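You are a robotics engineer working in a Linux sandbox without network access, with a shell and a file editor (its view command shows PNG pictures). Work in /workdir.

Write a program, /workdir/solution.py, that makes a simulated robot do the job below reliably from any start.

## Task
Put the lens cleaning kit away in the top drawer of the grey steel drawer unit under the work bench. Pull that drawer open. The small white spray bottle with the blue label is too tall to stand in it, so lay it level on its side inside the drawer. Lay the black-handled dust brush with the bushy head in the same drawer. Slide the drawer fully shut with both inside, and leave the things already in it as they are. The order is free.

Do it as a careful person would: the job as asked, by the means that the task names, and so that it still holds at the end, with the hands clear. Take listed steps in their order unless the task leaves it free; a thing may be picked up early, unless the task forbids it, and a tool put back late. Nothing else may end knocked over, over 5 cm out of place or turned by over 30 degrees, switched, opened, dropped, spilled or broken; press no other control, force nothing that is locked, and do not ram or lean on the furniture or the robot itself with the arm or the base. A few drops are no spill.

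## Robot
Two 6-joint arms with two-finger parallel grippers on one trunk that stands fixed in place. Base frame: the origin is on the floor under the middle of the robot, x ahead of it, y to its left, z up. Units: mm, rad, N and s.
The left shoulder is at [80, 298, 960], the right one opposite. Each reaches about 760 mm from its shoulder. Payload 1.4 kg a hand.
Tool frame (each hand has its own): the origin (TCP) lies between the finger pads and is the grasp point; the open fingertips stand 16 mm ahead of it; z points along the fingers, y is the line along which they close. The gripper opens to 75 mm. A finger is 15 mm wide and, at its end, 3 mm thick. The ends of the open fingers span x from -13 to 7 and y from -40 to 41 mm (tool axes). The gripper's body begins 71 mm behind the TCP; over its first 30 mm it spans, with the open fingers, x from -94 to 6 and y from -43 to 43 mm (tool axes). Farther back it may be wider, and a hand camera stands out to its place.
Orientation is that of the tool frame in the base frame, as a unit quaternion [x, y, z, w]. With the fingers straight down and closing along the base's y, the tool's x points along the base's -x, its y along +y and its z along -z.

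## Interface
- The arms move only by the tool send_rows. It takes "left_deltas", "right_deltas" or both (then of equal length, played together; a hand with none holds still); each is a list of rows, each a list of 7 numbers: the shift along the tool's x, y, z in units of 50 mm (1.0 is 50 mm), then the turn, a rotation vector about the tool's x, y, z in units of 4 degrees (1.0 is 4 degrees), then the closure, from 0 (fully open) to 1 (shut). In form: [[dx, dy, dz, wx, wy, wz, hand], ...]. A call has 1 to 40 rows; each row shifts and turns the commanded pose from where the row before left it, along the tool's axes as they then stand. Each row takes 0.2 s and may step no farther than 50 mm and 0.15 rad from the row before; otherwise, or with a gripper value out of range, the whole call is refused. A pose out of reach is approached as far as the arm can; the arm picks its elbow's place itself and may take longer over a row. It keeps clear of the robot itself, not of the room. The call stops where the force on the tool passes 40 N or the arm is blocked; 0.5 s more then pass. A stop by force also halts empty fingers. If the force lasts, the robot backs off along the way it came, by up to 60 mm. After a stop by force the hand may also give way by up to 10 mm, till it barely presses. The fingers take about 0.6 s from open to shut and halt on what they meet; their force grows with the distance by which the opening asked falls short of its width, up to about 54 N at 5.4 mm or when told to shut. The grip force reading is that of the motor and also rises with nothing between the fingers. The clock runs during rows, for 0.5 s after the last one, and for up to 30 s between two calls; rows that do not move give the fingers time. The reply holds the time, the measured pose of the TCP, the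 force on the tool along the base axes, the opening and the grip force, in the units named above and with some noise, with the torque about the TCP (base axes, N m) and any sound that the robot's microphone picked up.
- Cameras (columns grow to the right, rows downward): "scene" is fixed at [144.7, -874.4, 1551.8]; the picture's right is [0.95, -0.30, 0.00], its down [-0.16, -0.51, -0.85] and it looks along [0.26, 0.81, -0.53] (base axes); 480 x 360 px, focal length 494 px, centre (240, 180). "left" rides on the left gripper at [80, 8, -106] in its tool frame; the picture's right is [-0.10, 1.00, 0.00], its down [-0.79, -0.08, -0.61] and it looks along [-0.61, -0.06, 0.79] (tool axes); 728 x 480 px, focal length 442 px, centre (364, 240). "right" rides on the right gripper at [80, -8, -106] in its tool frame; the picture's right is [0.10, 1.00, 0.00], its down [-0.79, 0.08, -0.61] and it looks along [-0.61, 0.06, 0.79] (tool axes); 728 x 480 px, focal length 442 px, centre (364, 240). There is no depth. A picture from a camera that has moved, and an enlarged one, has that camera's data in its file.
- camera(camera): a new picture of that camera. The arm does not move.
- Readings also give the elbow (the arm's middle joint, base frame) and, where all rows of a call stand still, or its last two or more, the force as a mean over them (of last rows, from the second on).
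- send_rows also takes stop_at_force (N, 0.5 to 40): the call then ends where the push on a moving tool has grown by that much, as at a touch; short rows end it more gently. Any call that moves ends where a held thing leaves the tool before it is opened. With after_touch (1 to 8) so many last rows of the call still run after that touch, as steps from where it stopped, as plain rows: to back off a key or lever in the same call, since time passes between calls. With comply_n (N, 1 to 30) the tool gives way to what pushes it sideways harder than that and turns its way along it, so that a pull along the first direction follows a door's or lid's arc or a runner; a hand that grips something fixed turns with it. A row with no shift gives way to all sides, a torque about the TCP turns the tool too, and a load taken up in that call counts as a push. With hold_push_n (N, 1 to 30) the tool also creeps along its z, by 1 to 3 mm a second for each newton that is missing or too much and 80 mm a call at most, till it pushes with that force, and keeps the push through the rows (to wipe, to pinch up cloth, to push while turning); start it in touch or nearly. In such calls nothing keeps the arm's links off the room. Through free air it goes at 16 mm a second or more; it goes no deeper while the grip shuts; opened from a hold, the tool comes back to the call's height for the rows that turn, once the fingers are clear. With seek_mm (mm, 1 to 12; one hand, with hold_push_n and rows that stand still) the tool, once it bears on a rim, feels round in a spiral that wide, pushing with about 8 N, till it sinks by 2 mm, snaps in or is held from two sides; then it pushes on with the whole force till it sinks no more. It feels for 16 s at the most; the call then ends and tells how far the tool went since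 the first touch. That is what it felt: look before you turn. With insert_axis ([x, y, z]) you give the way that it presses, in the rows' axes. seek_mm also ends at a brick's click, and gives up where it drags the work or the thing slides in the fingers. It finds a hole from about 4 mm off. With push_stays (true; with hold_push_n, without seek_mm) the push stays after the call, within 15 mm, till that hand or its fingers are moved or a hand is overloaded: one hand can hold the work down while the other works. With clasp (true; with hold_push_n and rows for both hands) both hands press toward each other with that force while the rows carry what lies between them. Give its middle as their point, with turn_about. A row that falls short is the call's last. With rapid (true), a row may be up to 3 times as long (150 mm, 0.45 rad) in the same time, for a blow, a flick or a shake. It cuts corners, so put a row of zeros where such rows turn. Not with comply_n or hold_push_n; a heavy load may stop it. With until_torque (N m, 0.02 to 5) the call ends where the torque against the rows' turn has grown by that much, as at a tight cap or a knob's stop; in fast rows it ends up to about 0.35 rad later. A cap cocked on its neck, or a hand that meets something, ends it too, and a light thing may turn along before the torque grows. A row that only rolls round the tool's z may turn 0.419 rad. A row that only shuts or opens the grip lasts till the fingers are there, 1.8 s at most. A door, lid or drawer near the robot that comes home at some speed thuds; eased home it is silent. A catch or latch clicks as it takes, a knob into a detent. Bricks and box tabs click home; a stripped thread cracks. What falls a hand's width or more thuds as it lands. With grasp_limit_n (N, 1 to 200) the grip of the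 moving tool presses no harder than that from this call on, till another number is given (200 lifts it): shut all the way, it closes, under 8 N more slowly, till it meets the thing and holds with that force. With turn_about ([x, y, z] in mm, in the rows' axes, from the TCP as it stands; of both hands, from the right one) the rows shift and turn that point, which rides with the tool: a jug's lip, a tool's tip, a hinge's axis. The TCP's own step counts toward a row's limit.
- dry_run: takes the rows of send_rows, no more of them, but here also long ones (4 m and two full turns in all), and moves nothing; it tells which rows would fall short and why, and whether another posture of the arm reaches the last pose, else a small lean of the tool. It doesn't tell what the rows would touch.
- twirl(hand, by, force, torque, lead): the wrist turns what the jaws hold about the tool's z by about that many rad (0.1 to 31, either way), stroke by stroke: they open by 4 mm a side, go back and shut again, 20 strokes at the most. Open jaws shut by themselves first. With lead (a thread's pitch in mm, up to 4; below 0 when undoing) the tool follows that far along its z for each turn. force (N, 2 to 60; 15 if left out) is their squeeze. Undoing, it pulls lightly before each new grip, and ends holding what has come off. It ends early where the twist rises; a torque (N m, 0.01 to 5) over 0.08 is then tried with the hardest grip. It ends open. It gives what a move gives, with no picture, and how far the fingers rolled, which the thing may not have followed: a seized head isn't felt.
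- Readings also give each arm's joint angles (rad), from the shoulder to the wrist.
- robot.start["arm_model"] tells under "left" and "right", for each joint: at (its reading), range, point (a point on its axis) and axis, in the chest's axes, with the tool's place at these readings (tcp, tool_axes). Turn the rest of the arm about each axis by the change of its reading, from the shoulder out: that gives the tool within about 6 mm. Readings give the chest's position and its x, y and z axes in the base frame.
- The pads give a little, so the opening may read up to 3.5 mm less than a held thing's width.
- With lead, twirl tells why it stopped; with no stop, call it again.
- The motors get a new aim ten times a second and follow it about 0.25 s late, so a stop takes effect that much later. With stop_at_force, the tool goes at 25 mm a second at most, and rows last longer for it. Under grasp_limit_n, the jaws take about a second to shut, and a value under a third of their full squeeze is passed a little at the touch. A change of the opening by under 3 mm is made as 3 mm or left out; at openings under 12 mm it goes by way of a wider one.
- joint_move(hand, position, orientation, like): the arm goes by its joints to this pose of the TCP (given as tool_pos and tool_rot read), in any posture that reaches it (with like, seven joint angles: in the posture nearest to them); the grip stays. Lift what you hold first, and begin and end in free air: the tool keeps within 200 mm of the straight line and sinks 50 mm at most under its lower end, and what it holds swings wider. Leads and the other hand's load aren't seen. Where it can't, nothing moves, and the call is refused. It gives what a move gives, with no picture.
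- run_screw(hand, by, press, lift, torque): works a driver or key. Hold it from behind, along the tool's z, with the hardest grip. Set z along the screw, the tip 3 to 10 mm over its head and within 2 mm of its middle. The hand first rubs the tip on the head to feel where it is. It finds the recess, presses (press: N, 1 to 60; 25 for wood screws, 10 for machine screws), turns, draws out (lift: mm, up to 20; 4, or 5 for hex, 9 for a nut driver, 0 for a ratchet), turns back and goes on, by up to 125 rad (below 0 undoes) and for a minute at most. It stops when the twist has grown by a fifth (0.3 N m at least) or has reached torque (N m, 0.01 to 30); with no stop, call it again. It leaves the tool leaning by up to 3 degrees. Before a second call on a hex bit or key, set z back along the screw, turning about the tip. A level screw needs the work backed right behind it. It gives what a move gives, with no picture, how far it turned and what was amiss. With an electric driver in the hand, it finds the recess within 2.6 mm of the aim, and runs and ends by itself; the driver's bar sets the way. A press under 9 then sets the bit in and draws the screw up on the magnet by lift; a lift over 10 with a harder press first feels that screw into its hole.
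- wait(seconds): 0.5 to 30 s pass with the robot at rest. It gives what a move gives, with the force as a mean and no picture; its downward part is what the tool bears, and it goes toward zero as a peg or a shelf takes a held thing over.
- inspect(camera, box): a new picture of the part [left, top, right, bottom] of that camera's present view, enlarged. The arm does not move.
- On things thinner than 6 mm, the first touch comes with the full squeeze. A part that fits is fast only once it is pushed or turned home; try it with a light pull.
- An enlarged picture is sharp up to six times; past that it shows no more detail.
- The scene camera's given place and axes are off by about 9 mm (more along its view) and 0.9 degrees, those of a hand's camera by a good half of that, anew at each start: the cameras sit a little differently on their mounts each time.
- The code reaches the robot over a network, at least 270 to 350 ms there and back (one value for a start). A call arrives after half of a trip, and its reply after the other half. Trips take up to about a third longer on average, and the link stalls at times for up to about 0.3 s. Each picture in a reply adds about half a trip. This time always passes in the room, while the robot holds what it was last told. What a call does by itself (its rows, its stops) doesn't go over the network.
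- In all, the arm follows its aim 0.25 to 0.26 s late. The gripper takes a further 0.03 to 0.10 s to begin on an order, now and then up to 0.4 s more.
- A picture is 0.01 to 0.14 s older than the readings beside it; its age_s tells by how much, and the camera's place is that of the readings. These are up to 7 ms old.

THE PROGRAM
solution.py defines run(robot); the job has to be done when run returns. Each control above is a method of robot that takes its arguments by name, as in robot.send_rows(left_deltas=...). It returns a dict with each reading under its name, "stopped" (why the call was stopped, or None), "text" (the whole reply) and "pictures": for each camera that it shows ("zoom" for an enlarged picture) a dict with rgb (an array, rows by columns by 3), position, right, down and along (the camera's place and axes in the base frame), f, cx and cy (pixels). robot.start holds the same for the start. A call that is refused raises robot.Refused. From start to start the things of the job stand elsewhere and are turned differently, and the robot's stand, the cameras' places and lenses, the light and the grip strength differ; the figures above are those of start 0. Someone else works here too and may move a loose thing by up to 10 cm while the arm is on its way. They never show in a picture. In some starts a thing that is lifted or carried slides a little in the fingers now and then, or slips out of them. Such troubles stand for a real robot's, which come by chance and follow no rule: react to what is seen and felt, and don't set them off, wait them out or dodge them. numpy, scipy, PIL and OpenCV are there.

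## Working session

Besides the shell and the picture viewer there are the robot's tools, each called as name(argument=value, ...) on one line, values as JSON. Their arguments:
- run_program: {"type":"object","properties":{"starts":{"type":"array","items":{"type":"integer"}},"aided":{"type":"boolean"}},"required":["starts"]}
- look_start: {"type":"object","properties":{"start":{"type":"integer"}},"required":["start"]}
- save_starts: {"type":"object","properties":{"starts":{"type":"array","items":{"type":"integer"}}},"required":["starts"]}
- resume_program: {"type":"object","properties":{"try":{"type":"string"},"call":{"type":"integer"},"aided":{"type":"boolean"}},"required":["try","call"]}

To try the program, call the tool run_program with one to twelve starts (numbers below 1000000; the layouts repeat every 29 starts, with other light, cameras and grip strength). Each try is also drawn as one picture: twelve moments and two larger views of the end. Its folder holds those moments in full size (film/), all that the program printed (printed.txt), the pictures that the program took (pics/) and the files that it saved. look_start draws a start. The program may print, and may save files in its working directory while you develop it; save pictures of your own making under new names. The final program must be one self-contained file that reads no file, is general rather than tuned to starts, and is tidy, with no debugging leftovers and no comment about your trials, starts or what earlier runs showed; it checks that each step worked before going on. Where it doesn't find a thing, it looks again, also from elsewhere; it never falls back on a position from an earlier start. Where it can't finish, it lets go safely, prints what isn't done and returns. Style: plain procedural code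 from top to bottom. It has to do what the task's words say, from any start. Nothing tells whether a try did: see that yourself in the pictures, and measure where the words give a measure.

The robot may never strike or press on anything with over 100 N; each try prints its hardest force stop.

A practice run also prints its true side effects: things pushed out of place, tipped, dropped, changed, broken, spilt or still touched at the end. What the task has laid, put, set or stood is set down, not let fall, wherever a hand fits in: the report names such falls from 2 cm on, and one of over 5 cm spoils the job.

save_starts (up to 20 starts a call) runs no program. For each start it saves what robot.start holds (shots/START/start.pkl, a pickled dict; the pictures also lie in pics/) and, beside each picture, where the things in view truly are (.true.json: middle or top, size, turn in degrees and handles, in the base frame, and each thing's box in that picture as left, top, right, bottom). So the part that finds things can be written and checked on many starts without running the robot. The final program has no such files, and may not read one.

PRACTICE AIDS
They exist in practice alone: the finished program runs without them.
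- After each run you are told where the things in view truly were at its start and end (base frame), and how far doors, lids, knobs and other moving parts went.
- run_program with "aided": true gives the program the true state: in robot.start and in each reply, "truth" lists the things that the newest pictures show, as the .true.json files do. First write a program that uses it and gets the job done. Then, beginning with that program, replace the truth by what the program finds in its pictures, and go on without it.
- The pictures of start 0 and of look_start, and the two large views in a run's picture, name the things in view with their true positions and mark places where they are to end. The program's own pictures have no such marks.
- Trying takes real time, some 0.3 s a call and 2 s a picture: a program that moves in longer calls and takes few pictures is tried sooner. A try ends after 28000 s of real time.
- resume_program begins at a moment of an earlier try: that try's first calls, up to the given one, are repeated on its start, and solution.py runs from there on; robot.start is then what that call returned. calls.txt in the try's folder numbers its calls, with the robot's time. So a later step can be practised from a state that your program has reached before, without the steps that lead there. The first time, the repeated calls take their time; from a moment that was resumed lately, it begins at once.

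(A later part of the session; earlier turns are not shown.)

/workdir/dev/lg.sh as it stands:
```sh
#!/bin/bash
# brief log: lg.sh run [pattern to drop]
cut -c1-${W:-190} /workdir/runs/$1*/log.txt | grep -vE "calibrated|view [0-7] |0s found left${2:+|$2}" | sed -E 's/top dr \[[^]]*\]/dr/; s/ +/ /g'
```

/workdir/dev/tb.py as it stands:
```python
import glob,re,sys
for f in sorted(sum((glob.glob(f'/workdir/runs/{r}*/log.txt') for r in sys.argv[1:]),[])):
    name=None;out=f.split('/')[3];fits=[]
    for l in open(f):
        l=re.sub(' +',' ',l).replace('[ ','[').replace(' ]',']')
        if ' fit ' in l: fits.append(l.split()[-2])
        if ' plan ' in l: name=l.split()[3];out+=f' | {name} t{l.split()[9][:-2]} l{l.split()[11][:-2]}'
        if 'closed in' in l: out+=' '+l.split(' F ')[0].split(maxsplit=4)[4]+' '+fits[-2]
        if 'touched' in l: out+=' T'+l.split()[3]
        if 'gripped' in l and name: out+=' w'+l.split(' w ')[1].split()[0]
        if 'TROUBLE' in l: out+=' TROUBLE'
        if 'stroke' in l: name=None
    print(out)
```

run_program(starts=[92,96,97,98,99,100,101,102,103,104,105,107], aided=true)

```text
start 92: the program ran to its end; ended at 634 s after 308 calls; force stops 0; side effects: none; picture: runs/018_start92/film.png
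truly, at the start (base frame, mm): top drawer middle [767.0, 42.0, 560.0], slid to 0.0 (shut 0.0, open 380.0); lens cleaner spray middle [550.0, 83.0, 801.0], turned 58.0 degrees; dust brush middle [730.0, -103.0, 756.0], turned -81.0 degrees; lens cleaner pump head middle [550.0, 83.0, 875.0], slid to -0.0 (shut 0.0, open 5.0)
truly, at the end (base frame, mm): top drawer middle [767.0, 42.0, 560.0], slid to 0.1 (shut 0.0, open 380.0); lens cleaner spray middle [704.0, 90.0, 563.0], turned 5.0 degrees; dust brush middle [787.0, 17.0, 559.0], turned -131.0 degrees
truly, parts that move: top drawer slides from 0 (shut) to 380 (open) mm: 0 at the start, 0 to 316.5 on the way, 0.1 at the end; lens cleaner pump head slides from 0 (shut) to 5 (open) mm: -0 at the start, -0 to -0 on the way, -0 at the end; second drawer slides from 0 (shut) to 380 (open) mm: 0 at the start, 0 to 0 on the way, 0 at the end; third drawer slides from 0 (shut) to 380 (open) mm: 0 at the start, 0 to 0 on the way, 0 at the end; red card case lid turns from 0 (shut) to 125 (open) degrees: -0 at the start, -0 to -0 on the way, -0 at the end; shutter button slides from 0 (shut) to 2 (open) mm: -0 at the start, -0 to -0 on the way, -0 at the end; camera battery door turns from 0 (shut) to 120 (open) degrees: 0 at the start, 0 to 0 on the way, 0 at the end; camera power dial turns from 0 (shut) to 45 (open) degrees: 0 at the start, 0 to 0 on the way, 0 at the end

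start 96: the program ran to its end; ended at 471 s after 216 calls; force stops 0; side effects: none; picture: runs/018_start96/film.png
truly, at the start (base frame, mm): top drawer middle [661.0, 183.0, 560.0], slid to 0.0 (shut 0.0, open 380.0); lens cleaner spray middle [557.0, 17.0, 801.0], turned 128.0 degrees; dust brush middle [614.0, 128.0, 756.0], turned 172.0 degrees; ultra-wide lens front cap middle [262.0, 647.0, 799.0], turned -69.0 degrees; ultra-wide lens focus ring middle [262.0, 647.0, 787.0], turned to 0.0 degrees (shut 0.0, open 120.0); ultra-wide lens middle [262.0, 647.0, 771.0], turned -69.0 degrees; reportage lens front cap middle [276.0, 762.0, 829.0], turned -36.0 degrees; right cupboard door middle [624.0, 502.0, 990.0], turned to 118.0 degrees (shut 0.0, open 128.0); reportage lens focus ring middle [276.0, 762.0, 799.0], turned to 0.0 degrees (shut 0.0, open 120.0); reportage lens middle [276.0, 762.0, 786.0], turned -36.0 degrees; cupboard wing latch middle [590.0, 367.0, 1172.0], turned to 90.0 degrees (shut 0.0, open 90.0); camera battery middle [652.0, 302.0, 750.0], turned -24.0 degrees; macro lens aperture ring middle [626.0, 852.0, 1004.0], turned to 0.0 degrees (shut 0.0, open 60.0); red card case lid middle [717.0, 361.0, 754.0], turned to -0.0 degrees (shut 0.0, open 125.0)
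truly, at the end (base frame, mm): top drawer middle [661.0, 183.0, 560.0], slid to 0.0 (shut 0.0, open 380.0); lens cleaner spray middle [626.0, 133.0, 563.0], turned -135.0 degrees; dust brush middle [649.0, 201.0, 559.0], turned 135.0 degrees; cupboard wing latch middle [590.0, 367.0, 1172.0], turned to 90.0 degrees (shut 0.0, open 90.0); right cupboard door middle [624.0, 502.0, 990.0], turned to 118.0 degrees (shut 0.0, open 128.0)
truly, parts that move: top drawer slides from 0 (shut) to 380 (open) mm: 0 at the start, 0 to 313.5 on the way, 0 at the end; ultra-wide lens focus ring turns from 0 (shut) to 120 (open) degrees: 0 at the start, 0 to 0 on the way, 0 at the end; right cupboard door turns from 0 (shut) to 128 (open) degrees: 118 at the start, 118 to 118 on the way, 118 at the end; reportage lens focus ring turns from 0 (shut) to 120 (open) degrees: 0 at the start, 0 to 0 on the way, 0 at the end; cupboard wing latch turns from 0 (shut) to 90 (open) degrees: 90 at the start, 90 to 90 on the way, 90 at the end; macro lens aperture ring turns from 0 (shut) to 60 (open) degrees: 0 at the start, 0 to 0 on the way, 0 at the end; red card case lid turns from 0 (shut) to 125 (open) degrees: -0 at the start, -0 to -0 on the way, -0 at the end; second drawer slides from 0 (shut) to 380 (open) mm: 0 at the start, 0 to 0 on the way, 0 at the end

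start 97: the program ran to its end; ended at 445 s after 215 calls; force stops 0; side effects: none; picture: runs/018_start97/film.png
truly, at the start (base frame, mm): top drawer middle [635.0, 170.0, 560.0], slid to 0.0 (shut 0.0, open 380.0); lens cleaner spray middle [426.0, 196.0, 801.0], turned -177.0 degrees; dust brush middle [562.0, 66.0, 756.0], turned 35.0 degrees; rear lens cap middle [217.0, 617.0, 747.0], turned -67.0 degrees; right cupboard door middle [585.0, 487.0, 990.0], turned to 118.0 degrees (shut 0.0, open 128.0); wide-angle lens middle [116.0, 711.0, 792.0], turned -22.0 degrees; lens cleaner pump head middle [426.0, 196.0, 875.0], slid to -0.0 (shut 0.0, open 5.0); camera battery middle [621.0, 288.0, 750.0], turned -22.0 degrees; red card case lid middle [684.0, 350.0, 754.0], turned to -0.0 degrees (shut 0.0, open 125.0); red card case middle [684.0, 350.0, 746.0], turned -32.0 degrees
truly, at the end (base frame, mm): top drawer middle [635.0, 170.0, 560.0], slid to -0.0 (shut 0.0, open 380.0); lens cleaner spray middle [611.0, 123.0, 563.0], turned -132.0 degrees; dust brush middle [572.0, 234.0, 559.0], turned -41.0 degrees; reportage lens front cap middle [227.0, 732.0, 829.0], turned -34.0 degrees; left cupboard door middle [220.0, 1008.0, 990.0], turned to 0.0 degrees (shut 0.0, open 125.0); shoulder strap middle [346.0, 1025.0, 986.0]; reportage lens focus ring middle [227.0, 732.0, 799.0], turned to 0.0 degrees (shut 0.0, open 120.0); wide-angle lens front cap middle [116.0, 711.0, 841.0], turned -22.0 degrees; right cupboard door middle [585.0, 487.0, 990.0], turned to 118.0 degrees (shut 0.0, open 128.0); ultra-wide lens front cap middle [217.0, 617.0, 799.0], turned -67.0 degrees; reportage lens middle [227.0, 732.0, 786.0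], turned -34.0 degrees; leather camera bag middle [389.0, 1073.0, 1041.0], turned -42.0 degrees; ultra-wide lens focus ring middle [217.0, 617.0, 787.0], turned to 0.0 degrees (shut 0.0, open 120.0); wide-angle lens focus ring middle [116.0, 711.0, 804.0], turned to 0.0 degrees (shut 0.0, open 120.0); ultra-wide lens middle [217.0, 617.0, 771.0], turned -67.0 degrees; wide-angle lens middle [116.0, 711.0, 792.0], turned -22.0 degrees
truly, parts that move: top drawer slides from 0 (shut) to 380 (open) mm: 0 at the start, 0 to 314.9 on the way, -0 at the end; right cupboard door turns from 0 (shut) to 128 (open) degrees: 118 at the start, 118 to 118 on the way, 118 at the end; lens cleaner pump head slides from 0 (shut) to 5 (open) mm: -0 at the start, -0 to -0 on the way, -0 at the end; red card case lid turns from 0 (shut) to 125 (open) degrees: -0 at the start, -0 to -0 on the way, -0 at the end; second drawer slides from 0 (shut) to 380 (open) mm: 0 at the start, 0 to 0 on the way, 0 at the end; left cupboard door turns from 0 (shut) to 125 (open) degrees: 0 at the start, 0 to 0 on the way, 0 at the end; third drawer slides from 0 (shut) to 380 (open) mm: 0 at the start, 0 to 0 on the way, 0 at the end; camera power dial turns from 0 (shut) to 45 (open) degrees: 0 at the start, 0 to 0 on the way, 0 at the end
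Going to look: the left arm has no clear way.

start 98: the program ran to its end; ended at 537 s after 285 calls; force stops 0; side effects: none; picture: runs/018_start98/film.png
truly, at the start (base frame, mm): top drawer middle [791.0, 83.0, 560.0], slid to 0.0 (shut 0.0, open 380.0); lens cleaner spray middle [721.0, 224.0, 801.0], turned 89.0 degrees; dust brush middle [694.0, 33.0, 756.0], turned -178.0 degrees; lens cleaner pump head middle [721.0, 224.0, 875.0], slid to -0.0 (shut 0.0, open 5.0)
truly, at the end (base frame, mm): top drawer middle [791.0, 83.0, 560.0], slid to 0.0 (shut 0.0, open 380.0)
truly, parts that move: top drawer slides from 0 (shut) to 380 (open) mm: 0 at the start, 0 to 321.6 on the way, 0 at the end; lens cleaner pump head slides from 0 (shut) to 5 (open) mm: -0 at the start, -0 to -0 on the way, -0 at the end; second drawer slides from 0 (shut) to 380 (open) mm: 0 at the start, 0 to 0 on the way, 0 at the end; third drawer slides from 0 (shut) to 380 (open) mm: 0 at the start, 0 to 0 on the way, 0 at the end; red card case lid turns from 0 (shut) to 125 (open) degrees: -0 at the start, -0 to -0 on the way, -0 at the end; right cupboard door turns from 0 (shut) to 128 (open) degrees: 118 at the start, 118 to 118 on the way, 118 at the end; camera power dial turns from 0 (shut) to 45 (open) degrees: 0 at the start, 0 to 0 on the way, 0 at the end; shutter button slides from 0 (shut) to 2 (open) mm: -0 at the start, -0 to -0 on the way, -0 at the end

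start 99: the program ran to its end; ended at 515 s after 245 calls; force stops 0; side effects: none; picture: runs/018_start99/film.png
truly, at the start (base frame, mm): top drawer middle [688.0, -146.0, 560.0], slid to 0.0 (shut 0.0, open 380.0); lens cleaner spray middle [694.0, 138.0, 801.0], turned 12.0 degrees; dust brush middle [480.0, -233.0, 756.0], turned 54.0 degrees; lens cleaner pump head middle [694.0, 138.0, 875.0], slid to -0.0 (shut 0.0, open 5.0); gear log book middle [639.0, -421.0, 746.0], turned -135.0 degrees
truly, at the end (base frame, mm): top drawer middle [688.0, -146.0, 560.0], slid to 0.1 (shut 0.0, open 380.0)
truly, parts that move: top drawer slides from 0 (shut) to 380 (open) mm: 0 at the start, 0 to 315.8 on the way, 0.1 at the end; lens cleaner pump head slides from 0 (shut) to 5 (open) mm: -0 at the start, -0 to -0 on the way, -0 at the end; second drawer slides from 0 (shut) to 380 (open) mm: 0 at the start, 0 to 0 on the way, 0 at the end; third drawer slides from 0 (shut) to 380 (open) mm: 0 at the start, 0 to 0 on the way, 0 at the end; red card case lid turns from 0 (shut) to 125 (open) degrees: -0 at the start, -0 to -0 on the way, -0 at the end; camera battery door turns from 0 (shut) to 120 (open) degrees: 0 at the start, 0 to 0 on the way, 0 at the end; right cupboard door turns from 0 (shut) to 128 (open) degrees: 118 at the start, 118 to 118 on the way, 118 at the end; cupboard wing latch turns from 0 (shut) to 90 (open) degrees: 90 at the start, 90 to 90 on the way, 90 at the end
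Putting the dust brush away: the dust brush isn't between the fingers.

start 100: the program ran to its end; ended at 448 s after 218 calls; force stops 0; side effects: none; picture: runs/018_start100/film.png
truly, at the start (base frame, mm): top drawer middle [653.0, -241.0, 560.0], slid to 0.0 (shut 0.0, open 380.0); lens cleaner spray middle [611.0, -8.0, 801.0], turned -52.0 degrees; dust brush middle [606.0, -198.0, 756.0], turned 23.0 degrees; lens cleaner pump head middle [611.0, -8.0, 875.0], slid to -0.0 (shut 0.0, open 5.0); gear log book middle [552.0, -502.0, 746.0], turned -146.0 degrees; pen middle [616.0, -401.0, 745.0], turned -58.0 degrees
truly, at the end (base frame, mm): top drawer middle [653.0, -241.0, 560.0], slid to 0.0 (shut 0.0, open 380.0)
truly, parts that move: top drawer slides from 0 (shut) to 380 (open) mm: 0 at the start, 0 to 315.4 on the way, 0 at the end; lens cleaner pump head slides from 0 (shut) to 5 (open) mm: -0 at the start, -0 to -0 on the way, -0 at the end; second drawer slides from 0 (shut) to 380 (open) mm: 0 at the start, 0 to 0 on the way, 0 at the end; third drawer slides from 0 (shut) to 380 (open) mm: 0 at the start, 0 to 0 on the way, 0 at the end; red card case lid turns from 0 (shut) to 125 (open) degrees: -0 at the start, -0 to -0 on the way, -0 at the end; cupboard wing latch turns from 0 (shut) to 90 (open) degrees: 90 at the start, 90 to 90 on the way, 90 at the end; camera battery door turns from 0 (shut) to 120 (open) degrees: 0 at the start, 0 to 0 on the way, 0 at the end; right cupboard door turns from 0 (shut) to 128 (open) degrees: 118 at the start, 118 to 118 on the way, 118 at the end

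start 101: the program ran to its end; ended at 473 s after 238 calls; force stops 0; side effects: none; picture: runs/018_start101/film.png
truly, at the start (base frame, mm): top drawer middle [647.0, 194.0, 560.0], slid to 0.0 (shut 0.0, open 380.0); lens cleaner spray middle [495.0, 203.0, 801.0], turned -31.0 degrees; dust brush middle [581.0, 82.0, 756.0], turned -66.0 degrees; lens cleaner pump head middle [495.0, 203.0, 875.0], slid to -0.0 (shut 0.0, open 5.0); camera battery middle [646.0, 314.0, 750.0], turned -28.0 degrees; cupboard wing latch middle [588.0, 382.0, 1172.0], turned to 90.0 degrees (shut 0.0, open 90.0); right cupboard door middle [631.0, 515.0, 990.0], turned to 118.0 degrees (shut 0.0, open 128.0); red card case lid middle [714.0, 369.0, 754.0], turned to -0.0 degrees (shut 0.0, open 125.0); red card case middle [714.0, 369.0, 746.0], turned -38.0 degrees; small lens hood middle [749.0, 212.0, 757.0], turned -38.0 degrees; camera lens cap middle [790.0, 312.0, 772.0], turned -48.0 degrees
truly, at the end (base frame, mm): top drawer middle [647.0, 194.0, 560.0], slid to -0.0 (shut 0.0, open 380.0); lens cleaner spray middle [625.0, 147.0, 563.0], turned 41.0 degrees; dust brush middle [565.0, 267.0, 558.0], turned 131.0 degrees; cupboard wing latch middle [588.0, 382.0, 1172.0], turned to 90.0 degrees (shut 0.0, open 90.0)
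truly, parts that move: top drawer slides from 0 (shut) to 380 (open) mm: 0 at the start, 0 to 277.2 on the way, -0 at the end; lens cleaner pump head slides from 0 (shut) to 5 (open) mm: -0 at the start, -0 to -0 on the way, -0 at the end; cupboard wing latch turns from 0 (shut) to 90 (open) degrees: 90 at the start, 90 to 90 on the way, 90 at the end; right cupboard door turns from 0 (shut) to 128 (open) degrees: 118 at the start, 118 to 118 on the way, 118 at the end; red card case lid turns from 0 (shut) to 125 (open) degrees: -0 at the start, -0 to -0 on the way, -0 at the end; second drawer slides from 0 (shut) to 380 (open) mm: 0 at the start, 0 to 0 on the way, 0 at the end; third drawer slides from 0 (shut) to 380 (open) mm: 0 at the start, 0 to 0 on the way, 0 at the end; camera power dial turns from 0 (shut) to 45 (open) degrees: 0 at the start, 0 to 0 on the way, 0 at the end
Putting the dust brush away: the dust brush isn't between the fingers.

start 102: the program ran to its end; ended at 428 s after 213 calls; force stops 0; side effects: none; picture: runs/018_start102/film.png
truly, at the start (base frame, mm): top drawer middle [704.0, -275.0, 560.0], slid to 0.0 (shut 0.0, open 380.0); lens cleaner spray middle [749.0, -98.0, 801.0], turned 146.0 degrees; dust brush middle [533.0, -191.0, 756.0], turned -153.0 degrees; lens cleaner pump head middle [749.0, -98.0, 875.0], slid to -0.0 (shut 0.0, open 5.0)
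truly, at the end (base frame, mm): top drawer middle [704.0, -274.0, 560.0], slid to 0.5 (shut 0.0, open 380.0)
truly, parts that move: top drawer slides from 0 (shut) to 380 (open) mm: 0 at the start, 0 to 314.7 on the way, 0.5 at the end; lens cleaner pump head slides from 0 (shut) to 5 (open) mm: -0 at the start, -0 to -0 on the way, -0 at the end; second drawer slides from 0 (shut) to 380 (open) mm: 0 at the start, 0 to 0 on the way, 0 at the end; third drawer slides from 0 (shut) to 380 (open) mm: 0 at the start, 0 to 0 on the way, 0 at the end; red card case lid turns from 0 (shut) to 125 (open) degrees: -0 at the start, -0 to -0 on the way, -0 at the end; camera power dial turns from 0 (shut) to 45 (open) degrees: 0 at the start, 0 to 0 on the way, 0 at the end; camera battery door turns from 0 (shut) to 120 (open) degrees: 0 at the start, 0 to 0 on the way, 0 at the end; right cupboard door turns from 0 (shut) to 128 (open) degrees: 118 at the start, 118 to 118 on the way, 118 at the end

start 103: the program ran to its end; ended at 457 s after 218 calls; force stops 0; side effects: none; picture: runs/018_start103/film.png
truly, at the start (base frame, mm): top drawer middle [394.0, 636.0, 560.0], slid to 0.0 (shut 0.0, open 380.0); lens cleaner spray middle [279.0, 579.0, 801.0], turned -33.0 degrees; dust brush middle [471.0, 484.0, 756.0], turned 85.0 degrees; lens cleaner pump head middle [279.0, 579.0, 875.0], slid to -0.0 (shut 0.0, open 5.0); camera battery middle [307.0, 718.0, 750.0], turned 18.0 degrees; right cupboard door middle [151.0, 846.0, 990.0], turned to 118.0 degrees (shut 0.0, open 128.0); red card case lid middle [315.0, 805.0, 754.0], turned to -0.0 degrees (shut 0.0, open 125.0); red card case middle [315.0, 805.0, 746.0], turned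 8.0 degrees; small lens hood middle [452.0, 721.0, 757.0], turned 8.0 degrees; camera lens cap middle [408.0, 820.0, 772.0], turned -2.0 degrees; camera power dial middle [375.0, 883.0, 815.0], turned to 0.0 degrees (shut 0.0, open 45.0); ultra-wide lens front cap middle [-214.0, 710.0, 799.0], turned -27.0 degrees; ultra-wide lens focus ring middle [-214.0, 710.0, 787.0], turned to 0.0 degrees (shut 0.0, open 120.0); ultra-wide lens middle [-214.0, 710.0, 771.0], turned -27.0 degrees; ultra-wide lens aperture ring middle [-214.0, 710.0, 760.0], turned to 0.0 degrees (shut 0.0, open 51.0); compact camera middle [412.0, 863.0, 775.0], turned -2.0 degrees
truly, at the end (base frame, mm): top drawer middle [394.0, 636.0, 560.0], slid to 0.1 (shut 0.0, open 380.0); wide-angle lens front cap middle [-352.0, 716.0, 841.0], turned 18.0 degrees; reportage lens front cap middle [-281.0, 804.0, 829.0], turned 6.0 degrees; ultra-wide lens front cap middle [-214.0, 710.0, 799.0], turned -27.0 degrees; ultra-wide lens focus ring middle [-214.0, 710.0, 787.0], turned to 0.0 degrees (shut 0.0, open 120.0); wide-angle lens focus ring middle [-352.0, 716.0, 804.0], turned to 0.0 degrees (shut 0.0, open 120.0); reportage lens focus ring middle [-281.0, 804.0, 799.0], turned to 0.0 degrees (shut 0.0, open 120.0); wide-angle lens middle [-352.0, 716.0, 792.0], turned 18.0 degrees; ultra-wide lens middle [-214.0, 710.0, 771.0], turned -27.0 degrees; reportage lens middle [-281.0, 804.0, 786.0], turned 6.0 degrees; ultra-wide lens aperture ring middle [-214.0, 710.0, 760.0], turned to 0.0 degrees (shut 0.0, open 51.0); rear lens cap middle [-214.0, 710.0, 747.0], turned -27.0 degrees; left cupboard door middle [-463.0, 1011.0, 990.0], turned to 0.0 degrees (shut 0.0, open 125.0)
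truly, parts that move: top drawer slides from 0 (shut) to 380 (open) mm: 0 at the start, 0 to 312.4 on the way, 0.1 at the end; lens cleaner pump head slides from 0 (shut) to 5 (open) mm: -0 at the start, -0 to -0 on the way, -0 at the end; right cupboard door turns from 0 (shut) to 128 (open) degrees: 118 at the start, 118 to 118 on the way, 118 at the end; red card case lid turns from 0 (shut) to 125 (open) degrees: -0 at the start, -0 to -0 on the way, -0 at the end; camera power dial turns from 0 (shut) to 45 (open) degrees: 0 at the start, 0 to 0 on the way, 0 at the end; ultra-wide lens focus ring turns from 0 (shut) to 120 (open) degrees: 0 at the start, 0 to 0 on the way, 0 at the end; ultra-wide lens aperture ring turns from 0 (shut) to 51 (open) degrees: 0 at the start, 0 to 0 on the way, 0 at the end; second drawer slides from 0 (shut) to 380 (open) mm: 0 at the start, 0 to 0 on the way, 0 at the end

start 104: the program ran to its end; ended at 530 s after 251 calls; force stops 0; side effects: none; picture: runs/018_start104/film.png
truly, at the start (base frame, mm): top drawer middle [745.0, -30.0, 560.0], slid to 0.0 (shut 0.0, open 380.0); lens cleaner spray middle [581.0, 70.0, 801.0], turned 135.0 degrees; dust brush middle [634.0, -287.0, 756.0], turned 132.0 degrees; lens cleaner pump head middle [581.0, 70.0, 875.0], slid to -0.0 (shut 0.0, open 5.0)
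truly, at the end (base frame, mm): top drawer middle [745.0, -30.0, 560.0], slid to -0.0 (shut 0.0, open 380.0)
truly, parts that move: top drawer slides from 0 (shut) to 380 (open) mm: 0 at the start, 0 to 312.9 on the way, -0 at the end; lens cleaner pump head slides from 0 (shut) to 5 (open) mm: -0 at the start, -0 to -0 on the way, -0 at the end; second drawer slides from 0 (shut) to 380 (open) mm: 0 at the start, 0 to 0 on the way, 0 at the end; third drawer slides from 0 (shut) to 380 (open) mm: 0 at the start, 0 to 0 on the way, 0 at the end; red card case lid turns from 0 (shut) to 125 (open) degrees: -0 at the start, -0 to -0 on the way, -0 at the end; cupboard wing latch turns from 0 (shut) to 90 (open) degrees: 90 at the start, 90 to 90 on the way, 90 at the end; right cupboard door turns from 0 (shut) to 128 (open) degrees: 118 at the start, 118 to 118 on the way, 118 at the end; camera power dial turns from 0 (shut) to 45 (open) degrees: 0 at the start, 0 to 0 on the way, 0 at the end

start 105: the program ran to its end; ended at 418 s after 210 calls; force stops 1, the hardest at 50 N; side effects: none; picture: runs/018_start105/film.png
truly, at the start (base frame, mm): top drawer middle [719.0, -286.0, 560.0], slid to 0.0 (shut 0.0, open 380.0); lens cleaner spray middle [734.0, -113.0, 801.0], turned -56.0 degrees; dust brush middle [636.0, -240.0, 756.0], turned -140.0 degrees; gear log book middle [621.0, -547.0, 746.0], turned -145.0 degrees; pen middle [683.0, -446.0, 745.0], turned -57.0 degrees
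truly, at the end (base frame, mm): top drawer middle [719.0, -286.0, 560.0], slid to 0.3 (shut 0.0, open 380.0)
truly, parts that move: top drawer slides from 0 (shut) to 380 (open) mm: 0 at the start, 0 to 314.6 on the way, 0.3 at the end; lens cleaner pump head slides from 0 (shut) to 5 (open) mm: -0 at the start, -0 to -0 on the way, -0 at the end; second drawer slides from 0 (shut) to 380 (open) mm: 0 at the start, 0 to 0 on the way, 0 at the end; third drawer slides from 0 (shut) to 380 (open) mm: 0 at the start, 0 to 0 on the way, 0 at the end; red card case lid turns from 0 (shut) to 125 (open) degrees: -0 at the start, -0 to -0 on the way, -0 at the end; cupboard wing latch turns from 0 (shut) to 90 (open) degrees: 90 at the start, 90 to 90 on the way, 90 at the end; camera power dial turns from 0 (shut) to 45 (open) degrees: 0 at the start, 0 to 0 on the way, 0 at the end; camera battery door turns from 0 (shut) to 120 (open) degrees: 0 at the start, 0 to 0 on the way, 0 at the end

start 107: the program ran to its end; ended at 460 s after 221 calls; force stops 0; side effects: none; picture: runs/018_start107/film.png
truly, at the start (base frame, mm): top drawer middle [688.0, 202.0, 560.0], slid to 0.0 (shut 0.0, open 380.0); lens cleaner spray middle [614.0, 196.0, 801.0], turned 110.0 degrees; dust brush middle [621.0, 53.0, 756.0], turned -115.0 degrees; ultra-wide lens front cap middle [241.0, 620.0, 799.0], turned -63.0 degrees; ultra-wide lens focus ring middle [241.0, 620.0, 787.0], turned to 0.0 degrees (shut 0.0, open 120.0); ultra-wide lens middle [241.0, 620.0, 771.0], turned -63.0 degrees; reportage lens front cap middle [243.0, 736.0, 829.0], turned -30.0 degrees; reportage lens focus ring middle [243.0, 736.0, 799.0], turned to 0.0 degrees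 (shut 0.0, open 120.0); reportage lens middle [243.0, 736.0, 786.0], turned -30.0 degrees; wide-angle lens front cap middle [134.0, 707.0, 841.0], turned -18.0 degrees; right cupboard door middle [617.0, 515.0, 990.0], turned to 118.0 degrees (shut 0.0, open 128.0); wide-angle lens focus ring middle [134.0, 707.0, 804.0], turned to 0.0 degrees (shut 0.0, open 120.0); wide-angle lens middle [134.0, 707.0, 792.0], turned -18.0 degrees; rear lens cap middle [581.0, 863.0, 990.0], turned -38.0 degrees; macro lens aperture ring middle [581.0, 863.0, 1004.0], turned to 0.0 degrees (shut 0.0, open 60.0); macro lens middle [581.0, 863.0, 1030.0], turned -38.0 degrees
truly, at the end (base frame, mm): top drawer middle [688.0, 202.0, 560.0], slid to 0.1 (shut 0.0, open 380.0); lens cleaner spray middle [674.0, 152.0, 563.0], turned -128.0 degrees; dust brush middle [691.0, 211.0, 555.0], turned -42.0 degrees; right cupboard door middle [617.0, 515.0, 990.0], turned to 118.0 degrees (shut 0.0, open 128.0)
truly, parts that move: top drawer slides from 0 (shut) to 380 (open) mm: 0 at the start, 0 to 312.8 on the way, 0.1 at the end; ultra-wide lens focus ring turns from 0 (shut) to 120 (open) degrees: 0 at the start, 0 to 0 on the way, 0 at the end; reportage lens focus ring turns from 0 (shut) to 120 (open) degrees: 0 at the start, 0 to 0 on the way, 0 at the end; right cupboard door turns from 0 (shut) to 128 (open) degrees: 118 at the start, 118 to 118 on the way, 118 at the end; wide-angle lens focus ring turns from 0 (shut) to 120 (open) degrees: 0 at the start, 0 to 0 on the way, 0 at the end; macro lens aperture ring turns from 0 (shut) to 60 (open) degrees: 0 at the start, 0 to 0 on the way, 0 at the end; lens cleaner pump head slides from 0 (shut) to 5 (open) mm: -0 at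 the start, -0 to -0 on the way, -0 at the end; second drawer slides from 0 (shut) to 380 (open) mm: 0 at the start, 0 to 0 on the way, 0 at the end
```

```bash
cd /workdir/dev && python3 tb.py 018; for r in ../runs/018_*; do echo $r $(grep -E "view .*(lens c|dust b)" $r/log.txt | grep -E "lens c.*dust b|dust b.*lens c" | tail -1 | sed -E 's/ +/ /g'); done
```

```text
018_start100 | spray t-20 l0 [-0.9 -2.3 1.4] 0.88 w39.1 T3.7 | dust t36 l0 [0. -4.6 0.6] 0.91 T-5.0 w13.5 T1.6
018_start101 | spray t-32 l-0 [0.6 -2.1 0.6] 0.55 w39.3 T0.4 | dust t0 l21 [1.8 4.3 1.9] 0.93 T0.7 w0.0 TROUBLE | dust t-0 l-0 [-2.1 3.9 0.2] 0.91 T-3.9 w13.3 T-1.0
018_start102 | spray t-20 l0 [-3.8 3.7 9.9] 0.56 w37.8 T-1.8 | dust t-24 l-0 [6.9 4.3 -1.7] 0.87 T-2.9 w13.2 T0.3
018_start103 | spray t-32 l-0 None 0.23 | spray t-32 l-0 None 0.17 w39.2 T1.0 | dust t0 l0 [2.6 -2.1 0.] 1.0 T-2.7 w15.2 T-4.3
018_start104 | spray t-20 l-0 [-0.8 1.7 2.5] 0.73 w39.0 T0.4 | dust t-36 l-0 [-5.8 -3.7 3.8] 0.74 T-0.7 w13.2 T-2.3
018_start105 | spray t-32 l0 [-1.9 4.5 3.5] 0.69 w38.7 T-4.2 | dust t-36 l-0 [4.2 -0.7 -1.9] 0.8 T-3.3 w13.1 T-1.8
018_start107 | spray t-32 l-0 [-0.4 0.6 -0.9] 0.7 w39.2 T-0.9 | dust t0 l21 None 0.08 | dust t36 l21 [-2.9 -2.8 1.] 0.88 T-2.0 w13.3 T1.5
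018_start92 | spray t-20 l0 [1.1 5.1 -4.6] 0.87 w38.9 T-2.6 | dust t-45 l-35 [-2.2 -2.1 4.2] 0.77 T2.6 w13.4 | dust t-36 l-14 [2.1 -2. -0.1] 0.78 T-0.9 w13.3 T1.6
018_start96 | spray t-20 l0 [2.3 4.1 -5.6] 0.88 w39.0 T-1.4 | dust t-24 l-0 [1.1 1.3 0.1] 0.95 T-5.0 w13.2 T-2.3
018_start97 | spray t-25 l0 [1.2 0.2 -4.2] 0.6 w38.8 T-0.6 | dust t0 l-21 [2.5 -1.3 0.6] 0.98 T-4.1 w14.6 T2.2
018_start98 | spray t-32 l-0 None 0.35 | spray t-32 l-0 None 0.33 w38.7 T-4.1 | dust t-45 l-28 [-1.1 -4.4 5.3] 0.76 T-2.0 w13.2 | dust t-45 l-0 [-2.5 -6.5 3.6] 0.38 T-3.0 w13.0 T-2.5
018_start99 | spray t-20 l0 [0.2 0.9 -2.9] 0.94 w38.9 T-1.3 | dust t24 l0 [6.6 -1.2 -2.5] 0.99 T-6.0 w5.9 TROUBLE | dust t24 l0 [3.5 -2.5 -1.4] 0.9 T-5.5 w13.2 T-2.5
../runs/018_start100 view 23 left top dr [211.6 -4.2 560. ] 0.0 lens c [161.7 -14.8 563. ] 90 dust b [223.4 82.8 559. ] 18
../runs/018_start101 view 24 right top dr [212.9 3.8 560. ] -0.0 lens c [165.2 -16.6 563. ] 90 dust b [200.3 112.9 558. ] 36
../runs/018_start102 view 21 left top dr [213.3 -2. 560. ] 0.5 lens c [216.1 -62.9 563. ] 90 dust b [184.8 82.8 558. ] 36
../runs/018_start103 view 23 left top dr [213.6 2.1 560. ] 0.1 lens c [158.2 36.9 563. ] 90 dust b [219. 16.3 559. ] 0
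../runs/018_start104 view 23 left top dr [211.9 -10.1 560. ] -0.0 lens c [162.9 72.1 563. ] 90 dust b [222.5 -35.5 559. ] 0
../runs/018_start105 view 20 left top dr [219. -6.9 560. ] 0.3 lens c [231. -71.8 563. ] 90 dust b [167.8 58.7 559. ] 0
../runs/018_start107 view 24 right top dr [210.8 -0.3 560. ] 0.1 lens c [162.9 -20.3 563. ] 90 dust b [219.7 2.9 555. ] 90
../runs/018_start92 view 28 right top dr [213.2 1.4 560. ] 0.1 lens c [154.5 54.6 563. ] 90 dust b [230.9 -25.3 559. ] 18
../runs/018_start96 view 21 right top dr [212.9 4.6 560. ] 0.0 lens c [152.7 -5.7 563. ] 90 dust b [217.3 25.8 559. ] 0
../runs/018_start97 view 21 right top dr [209.7 0.2 560. ] -0.0 lens c [158.6 -13.3 563. ] 90 dust b [215.2 89.8 559. ] 18
../runs/018_start98 view 26 left top dr [216.1 -1.2 560. ] 0.0 lens c [171. 23.5 563. ] 90 dust b [239.3 -23.1 558. ] 36
../runs/018_start99 view 24 left top dr [218.5 -6.2 560. ] 0.1 lens c [165.3 -16.3 563. ] 90 dust b [228.9 18.5 559. ] 18
```

```bash
cd /workdir/dev && ./lg.sh 018_start105 'creep|fit|view' | tail -32; ./lg.sh 018_start105 'fit|view' | tail -28
```

```text
 stand error [10. -7.3] -0.1 error [ 0.2 -0.1 -0. -2.2 2.8 -2.2 -13.8 5.5 -1.7] [-0. 0.1 0. -0.1 0. 0. -0.2 0.1 -2.1]
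74s found right F [0.1 3.3 0.4] w 75.0
 stand error [ 6.3 -6.4] -0.1 error [-0.3 -0.1 0.3 -1.9 2.7 -2.7 -9.8 5.5 -0.6] [ 0.6 0.2 0.3 -1.5 -1.6 -1.7 -3.4 7. 0.2]
74s stroke left 10 [ -2. 0. 595.] [-322. 0. 595.] F [0. 1.8 0.3] w 75.0
93s gripped left [ 0.9 -1.4 2.4] F [-3.3 -0.6 2.8] w 9.8
101s moved left [ 1.7 -2.4 -0.4] F [ 4.9 -1.5 -3.4] w 9.8
103s eased left 315.3 F [ 1.6 0.2 -1.9] w 9.8
116s front left 315 107.5 expected 315.3 F [ 0.7 0.4 -1.3] w 74.8
129s floor left 2 94.7 148.0 F [-5.6 -2.5 -1.1] w 74.8
142s examined left spray bottle [ 2.3 -5. 0.1] F [-7.1 -2.1 -1.6] w 74.8
152s examined right dust brush [ 4.4 -3.8 0. ] F [1.3 2.7 1.6] w 75.0
152s survey right 0.1 ['spray bottle', 'dust brush'] F [1.3 2.7 1.6] w 75.0
165s examined right spray bottle [ 0.8 2.6 -0.1] F [3.5 7.2 2.4] w 75.0
165s plan right spray bottle 14.5 along 0.0 tilt -32.0 lean 0.0 off 0.0 F [3.5 7.2 2.4] w 75.0
172s closed in right [-1.9 4.5 3.5] F [2.8 5.6 1. ] w 75.0
185s gripped right [-2.1 0.7 -2.1] F [-2.8 -8.6 1.2] w 38.7
190s berth right 11.5 [-95.2 -70. 563. ] 180.0 F [ 4.6 10.4 -3.1] w 38.7
225s touched right -4.2 F [0.3 0.3 1.7] w 38.7
241s examined right spray bottle [ 5.2 2.7 -0. ] F [-0.6 3.8 -2.7] w 74.8
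251s examined right dust brush [-3.2 4. 0.1] F [0.2 2. 0.5] w 74.8
251s plan right dust brush 28.2 along 3.5 tilt -36.0 lean -0.0 off -0.0 F [0.2 2. 0.5] w 74.8
260s closed in right [ 4.2 -0.7 -1.9] F [ 5.7 7.7 -0.8] w 74.8
279s touched right -3.3 F [-0.7 -2.1 4.1] w 53.0
284s gripped right [ 2.1 3.7 -3.3] F [-3.9 -3.5 2.9] w 13.1
288s berth right 21.6 [-155.2 50. 553. ] -112.5 F [-1.8 -1.6 -3.1] w 13.1
322s touched right -1.8 F [-1.1 -6.7 6.4] w 13.1
341s examined right dust brush [ 1.7 12.9 0.6] F [ 0.4 4.2 -0.6] w 74.8
341s stroke left 10 [-316.2 0. 595. ] [ -2. 0. 595.] F [1.8 0.1 2.7] w 74.8
370s gripped left [ 0.5 -0.9 -1. ] F [-2.2 -0.2 1.6] w 9.8
377s moved left [-29.8 -0.5 0.8] F [-8.6 -2.2 7.8] w 9.8
401s eased left 0 F [-1.8 -0.9 1.8] w 9.8
410s label left -2 47.93132 F [-0.4 -1.8 -2.1] w 74.8
318s creep right 11.4 0.6 F [-0.7 -8.7 5.7] w 13.1
320s creep right 12.9 2.1 F [ 0.3 -4.2 2.9] w 13.1
321s creep right 13.1 4.9 F [ 0.4 -5.1 3.8] w 13.1
322s creep right 13.5 7.5 F [-1.1 -6.7 6.4] w 13.1
322s touched right -1.8 F [-1.1 -6.7 6.4] w 13.1
341s examined right dust brush [ 1.7 12.9 0.6] F [ 0.4 4.2 -0.6] w 74.8
341s stroke left 10 [-316.2 0. 595. ] [ -2. 0. 595.] F [1.8 0.1 2.7] w 74.8
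370s gripped left [ 0.5 -0.9 -1. ] F [-2.2 -0.2 1.6] w 9.8
377s moved left [-29.8 -0.5 0.8] F [-8.6 -2.2 7.8] w 9.8
378s creep left 2.3 -0.3 F [-12. -3.8 10.9] w 9.8
380s creep left 4.2 -0.2 F [-12.1 -4. 10.8] w 9.8
381s creep left 6.2 -0.2 F [-7.6 -2. 7.2] w 9.8
382s creep left 8.3 -0.3 F [-8.2 -1.2 7.2] w 9.8
383s creep left 9.7 0.3 F [-8.1 -1.9 6.9] w 9.8
385s creep left 12.0 -0.0 F [-13.7 -3.5 10.4] w 9.8
386s creep left 14.2 -0.2 F [-8.3 -1.4 8. ] w 9.8
387s creep left 16.5 -0.5 F [-6.2 -1.7 6.6] w 9.8
388s creep left 18.9 -0.9 F [-5. -1.5 4.7] w 9.8
390s creep left 21.0 -1.0 F [-4.9 -2. 3.6] w 9.8
391s creep left 23.2 -1.2 F [-5.3 -1.8 5.7] w 9.8
392s creep left 24.5 -0.5 F [-2.4 0. 2.4] w 9.8
394s creep left 26.3 -0.3 F [-0.6 -0.9 2.5] w 9.8
395s creep left 29.5 -1.5 F [-5. -1.1 5.1] w 9.8
396s creep left 31.8 -1.8 F [ 1. -0.2 1.1] w 9.8
397s creep left 33.4 -1.4 F [-0.6 -0.8 0.3] w 9.8 heard: thud
399s creep left 34.5 -0.5 F [-8.1 -2.6 6.2] w 9.8
401s eased left 0 F [-1.8 -0.9 1.8] w 9.8
410s label left -2 47.93132 F [-0.4 -1.8 -2.1] w 74.8
```

```bash
cd /workdir/dev && cat cl.py; python3 cl.py 018_start105 393 403; for r in ../runs/018_*; do echo $r; grep -B6 -E "eased (left|right) [0-9](\.[0-9])? " $r/log.txt | sed -E 's/ +/ /g' | cut -c1-90; done
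```

```text
from f2 import *
import re
run=sys.argv[1];t0,t1=float(sys.argv[2]),float(sys.argv[3])
C=pickle.load(open(glob.glob(f'/workdir/runs/{run}*/calls.pkl')[0],'rb'));w=pickle.load(open(glob.glob(f'/workdir/runs/{run}*/world.pkl')[0],'rb'))
for i,(a,r) in enumerate(C):
    if not t0<=r['time_s']<=t1 or not a: continue
    h='left' if 'left_deltas' in a else 'right';w['now']=r;T=tool_pose(w,h)
    ex=[l[:150] for l in r['text'].split('\n') if re.search('sound|heard|stopped|short|click|thud|left the',l)]
    print(i,f"{r['time_s']:.1f}",h[0],len(a[h+'_deltas']),'cl%.2f'%a[h+'_deltas'][-1][6],T[:3,3],'z',T[:3,2]*10,'y',T[:3,1]*10,'F',w['base'][:3,:3]@r[h+'_wrist_force'],'w',r[h+'_grip_width'],'q',joints_now(w,h)*10,*ex)
143 393.5 l 2 cl1.00 [ -5.   -0.8 595.5] z [ 8.2  3.3 -4.6] y [-4.9 -0.  -8.7] F [-0.6 -0.9  2.5] w 9.8 q [ -6.1  18.7   6.6  -4.5   0.5 -13.9]
144 394.8 l 2 cl1.00 [ -1.8  -1.  595.3] z [ 8.2  3.3 -4.6] y [-4.9 -0.  -8.7] F [-5.  -1.1  5.1] w 9.8 q [ -6.2  19.    6.1  -4.2   0.5 -13.9]
145 396.0 l 2 cl1.00 [  0.5  -1.3 595.5] z [ 8.2  3.3 -4.6] y [-4.9 -0.  -8.7] F [ 1.  -0.2  1.1] w 9.8 q [ -6.2  19.1   5.7  -4.    0.5 -13.9]
146 397.3 l 2 cl1.00 [  2.1  -1.2 595.7] z [ 8.2  3.3 -4.6] y [-4.9 -0.  -8.7] F [-0.6 -0.8  0.3] w 9.8 q [ -6.2  19.3   5.4  -3.8   0.6 -13.9] heard: thud
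147 398.6 l 2 cl1.00 [  3.2  -1.2 595.2] z [ 8.2  3.3 -4.6] y [-4.9 -0.  -8.7] F [-8.1 -2.6  6.2] w 9.8 q [ -6.2  19.4   5.1  -3.7   0.6 -13.9]
148 400.1 l 2 cl1.00 [  3.8  -1.1 595.6] z [ 8.3  3.2 -4.5] y [-4.8 -0.  -8.8] F [-3.3 -1.2  3. ] w 9.8 q [ -6.1  19.6   4.8  -3.7   0.3 -14. ] stopped in row 2 (left hand): the force on the tool passed its limit at 50 N (the readings are from after the stop); the commanded pose is now the mea
149 402.9 l 3 cl0.47 [  3.4  -0.2 595.8] z [ 8.3  3.2 -4.5] y [-4.8 -0.  -8.8] F [-1.6 -0.4  0.3] w 39.8 q [ -6.1  19.6   4.9  -3.7   0.3 -14. ]
../runs/018_start100
412s creep left 35.8 -7.8 F [-0.9 -1. 2.4] w 9.9
414s creep left 37.0 -7.0 F [-4.8 -2.3 5.3] w 9.9
415s creep left 37.4 -5.4 F [-9.1 -3.7 10. ] w 9.9
416s creep left 37.7 -3.7 F [-8.7 -3. 6.9] w 9.9
418s creep left 37.9 -1.9 F [-9. -2.4 7.2] w 9.9
419s creep left 38.0 -0.0 F [-10.4 -1.4 8.1] w 9.9
420s eased left 3.6 F [ 1.4 0.5 -2.5] w 9.9
../runs/018_start101
443s creep right 35.8 -9.8 F [ 2. -0.7 0.9] w 9.9
444s creep right 37.4 -9.4 F [-1.1 0.3 2.1] w 9.7
446s creep right 38.9 -8.9 F [-4.6 1.6 7.4] w 9.7
447s creep right 39.3 -7.3 F [-5.9 0.7 6.6] w 9.7
448s creep right 39.5 -5.5 F [-8. 0.8 7.6] w 9.7
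449s creep right 39.5 -3.5 F [-7.5 -0. 6.6] w 9.7
450s eased right 0 F [-2.5 0.2 3.8] w 9.7
../runs/018_start102
392s creep left 33.9 -5.9 F [-4.7 -2.7 3.5] w 9.9
393s creep left 35.2 -5.2 F [-7.9 -1.2 5.7] w 9.9
394s creep left 35.4 -3.4 F [-7.8 -1.1 6.2] w 9.9
396s creep left 35.7 -1.7 F [-11.1 -0.4 7.4] w 9.9
397s creep left 36.1 -0.1 F [-10. -0.2 6.8] w 9.9
398s creep left 36.3 1.7 F [-9.3 0.2 7.1] w 9.9
400s eased left 0.6 F [-4.3 -0.5 3.5] w 9.9
../runs/018_start103
424s creep left 32.7 -8.7 F [ 2.3 -0.2 -0.2] w 9.8
425s creep left 33.0 -7.0 F [ 0.5 -2.1 0.2] w 9.8
427s creep left 33.6 -5.6 F [-1.7 -1.2 0.2] w 9.8
428s creep left 34.4 -4.4 F [-1.9 -0.3 -0.3] w 9.8
429s creep left 35.4 -3.4 F [-3. -0.9 0.7] w 9.8
431s creep left 36.4 -2.4 F [-3.7 1. -0.4] w 9.8
432s eased left 0 F [ 0.9 -0.1 1. ] w 9.8
../runs/018_start104
495s creep left 23.1 -9.1 F [1.3 3.2 2.8] w 9.8
496s creep left 23.6 -7.6 F [-0.2 3.1 2.4] w 9.8
497s creep left 24.4 -6.4 F [-2.3 4.8 4.3] w 9.8
498s creep left 24.8 -4.8 F [-2.6 4.6 5.2] w 9.8
500s creep left 25.1 -3.1 F [-4.8 5.3 5.7] w 9.8
501s creep left 25.5 -1.5 F [-7. 6.2 7.2] w 9.8
502s eased left 9.1 F [-4. 2. 3.3] w 9.8
../runs/018_start105
392s creep left 24.5 -0.5 F [-2.4 0. 2.4] w 9.8
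394s creep left 26.3 -0.3 F [-0.6 -0.9 2.5] w 9.8
395s creep left 29.5 -1.5 F [-5. -1.1 5.1] w 9.8
396s creep left 31.8 -1.8 F [ 1. -0.2 1.1] w 9.8
397s creep left 33.4 -1.4 F [-0.6 -0.8 0.3] w 9.8 heard: thud
399s creep left 34.5 -0.5 F [-8.1 -2.6 6.2] w 9.8
401s eased left 0 F [-1.8 -0.9 1.8] w 9.8
../runs/018_start107
430s creep right 32.6 -6.6 F [0. 0.1 2.5] w 9.6
431s creep right 33.2 -5.2 F [-2.8 0.7 4.7] w 9.6 heard: thud
432s creep right 34.2 -4.2 F [-4.5 1.9 7.5] w 9.6
434s creep right 34.9 -2.9 F [-11.1 4.2 12.5] w 9.6
435s creep right 35.0 -1.0 F [-14.3 5.2 13.5] w 9.6
436s creep right 35.2 0.8 F [-12. 3.5 9.4] w 9.6
437s eased right 0.1 F [-0.1 0.8 0.9] w 9.6
../runs/018_start92
598s creep right 29.5 -9.5 F [ 8.1 3.4 -0.1] w 9.8
599s creep right 29.9 -7.9 F [-0.2 -2.3 2.2] w 9.8
600s creep right 31.1 -7.1 F [-2.9 -2.9 5.3] w 9.8
602s creep right 31.4 -5.4 F [-5.4 -4.6 5.6] w 9.8
603s creep right 32.5 -4.5 F [-7.4 -6.5 9.5] w 9.8
604s creep right 32.8 -2.8 F [-9.1 -6.7 8.2] w 9.8
605s eased right 3.5 F [ 2.4 2. -4.5] w 9.8
../runs/018_start96
438s creep right 30.3 -4.3 F [ 0.5 -0.5 2.9] w 9.8
439s creep right 31.3 -3.3 F [-5.6 3.8 9.4] w 9.8
440s creep right 32.4 -2.4 F [-10.1 4.5 12.1] w 9.8
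441s creep right 32.4 -0.4 F [-10.9 4.2 12.8] w 10.0
442s creep right 32.8 1.2 F [-9.5 3.2 9.9] w 9.8
444s creep right 33.0 3.0 F [-11.4 2.3 8.4] w 9.8
445s eased right 1.2 F [-2.8 0.8 2.1] w 9.8
../runs/018_start97
416s creep right 33.8 -7.8 F [ 2.1 -1. 0.6] w 9.5
417s creep right 34.3 -6.3 F [-1.2 0.8 4.2] w 9.5
419s creep right 35.4 -5.4 F [0.2 0.5 0. ] w 9.5
420s creep right 35.4 -3.4 F [-3.6 1.8 3.5] w 9.5
421s creep right 35.9 -1.9 F [-5.1 2.5 6. ] w 9.5
422s creep right 36.1 -0.1 F [-7.4 0.9 6.3] w 9.5
423s eased right 1.3 F [-0.1 -1.1 0.5] w 9.5
../runs/018_start98
508s creep left 23.3 -5.3 F [-2. 4. 3.8] w 9.9
509s creep left 29.9 -9.9 F [0. 3. 2.9] w 9.8
510s creep left 30.7 -8.7 F [-1.6 3.5 2.6] w 9.8
511s creep left 31.1 -7.1 F [-3.4 4.8 5.9] w 9.8
512s creep left 31.8 -5.8 F [-3.5 2.8 1.2] w 9.8
514s creep left 31.8 -3.8 F [-5.9 5.5 6.3] w 9.8
515s eased left 3.1 F [-1.6 2. 1.9] w 9.8
../runs/018_start99
486s creep left 36.0 -12.0 F [ 2.3 -0.7 1.3] w 9.8
487s creep left 36.3 -10.3 F [-0.1 -1.3 3.2] w 9.8
488s creep left 37.7 -9.7 F [-2.7 -1.1 4.4] w 9.8
490s creep left 38.1 -8.1 F [-5.8 -1.1 7.8] w 9.8
491s creep left 38.6 -6.6 F [-5.4 -1.6 7.4] w 9.8
492s creep left 38.7 -4.7 F [-8. -1.3 6.9] w 9.8
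493s eased left 0.3 F [ 1.6 0.4 -3.8] w 9.8
```

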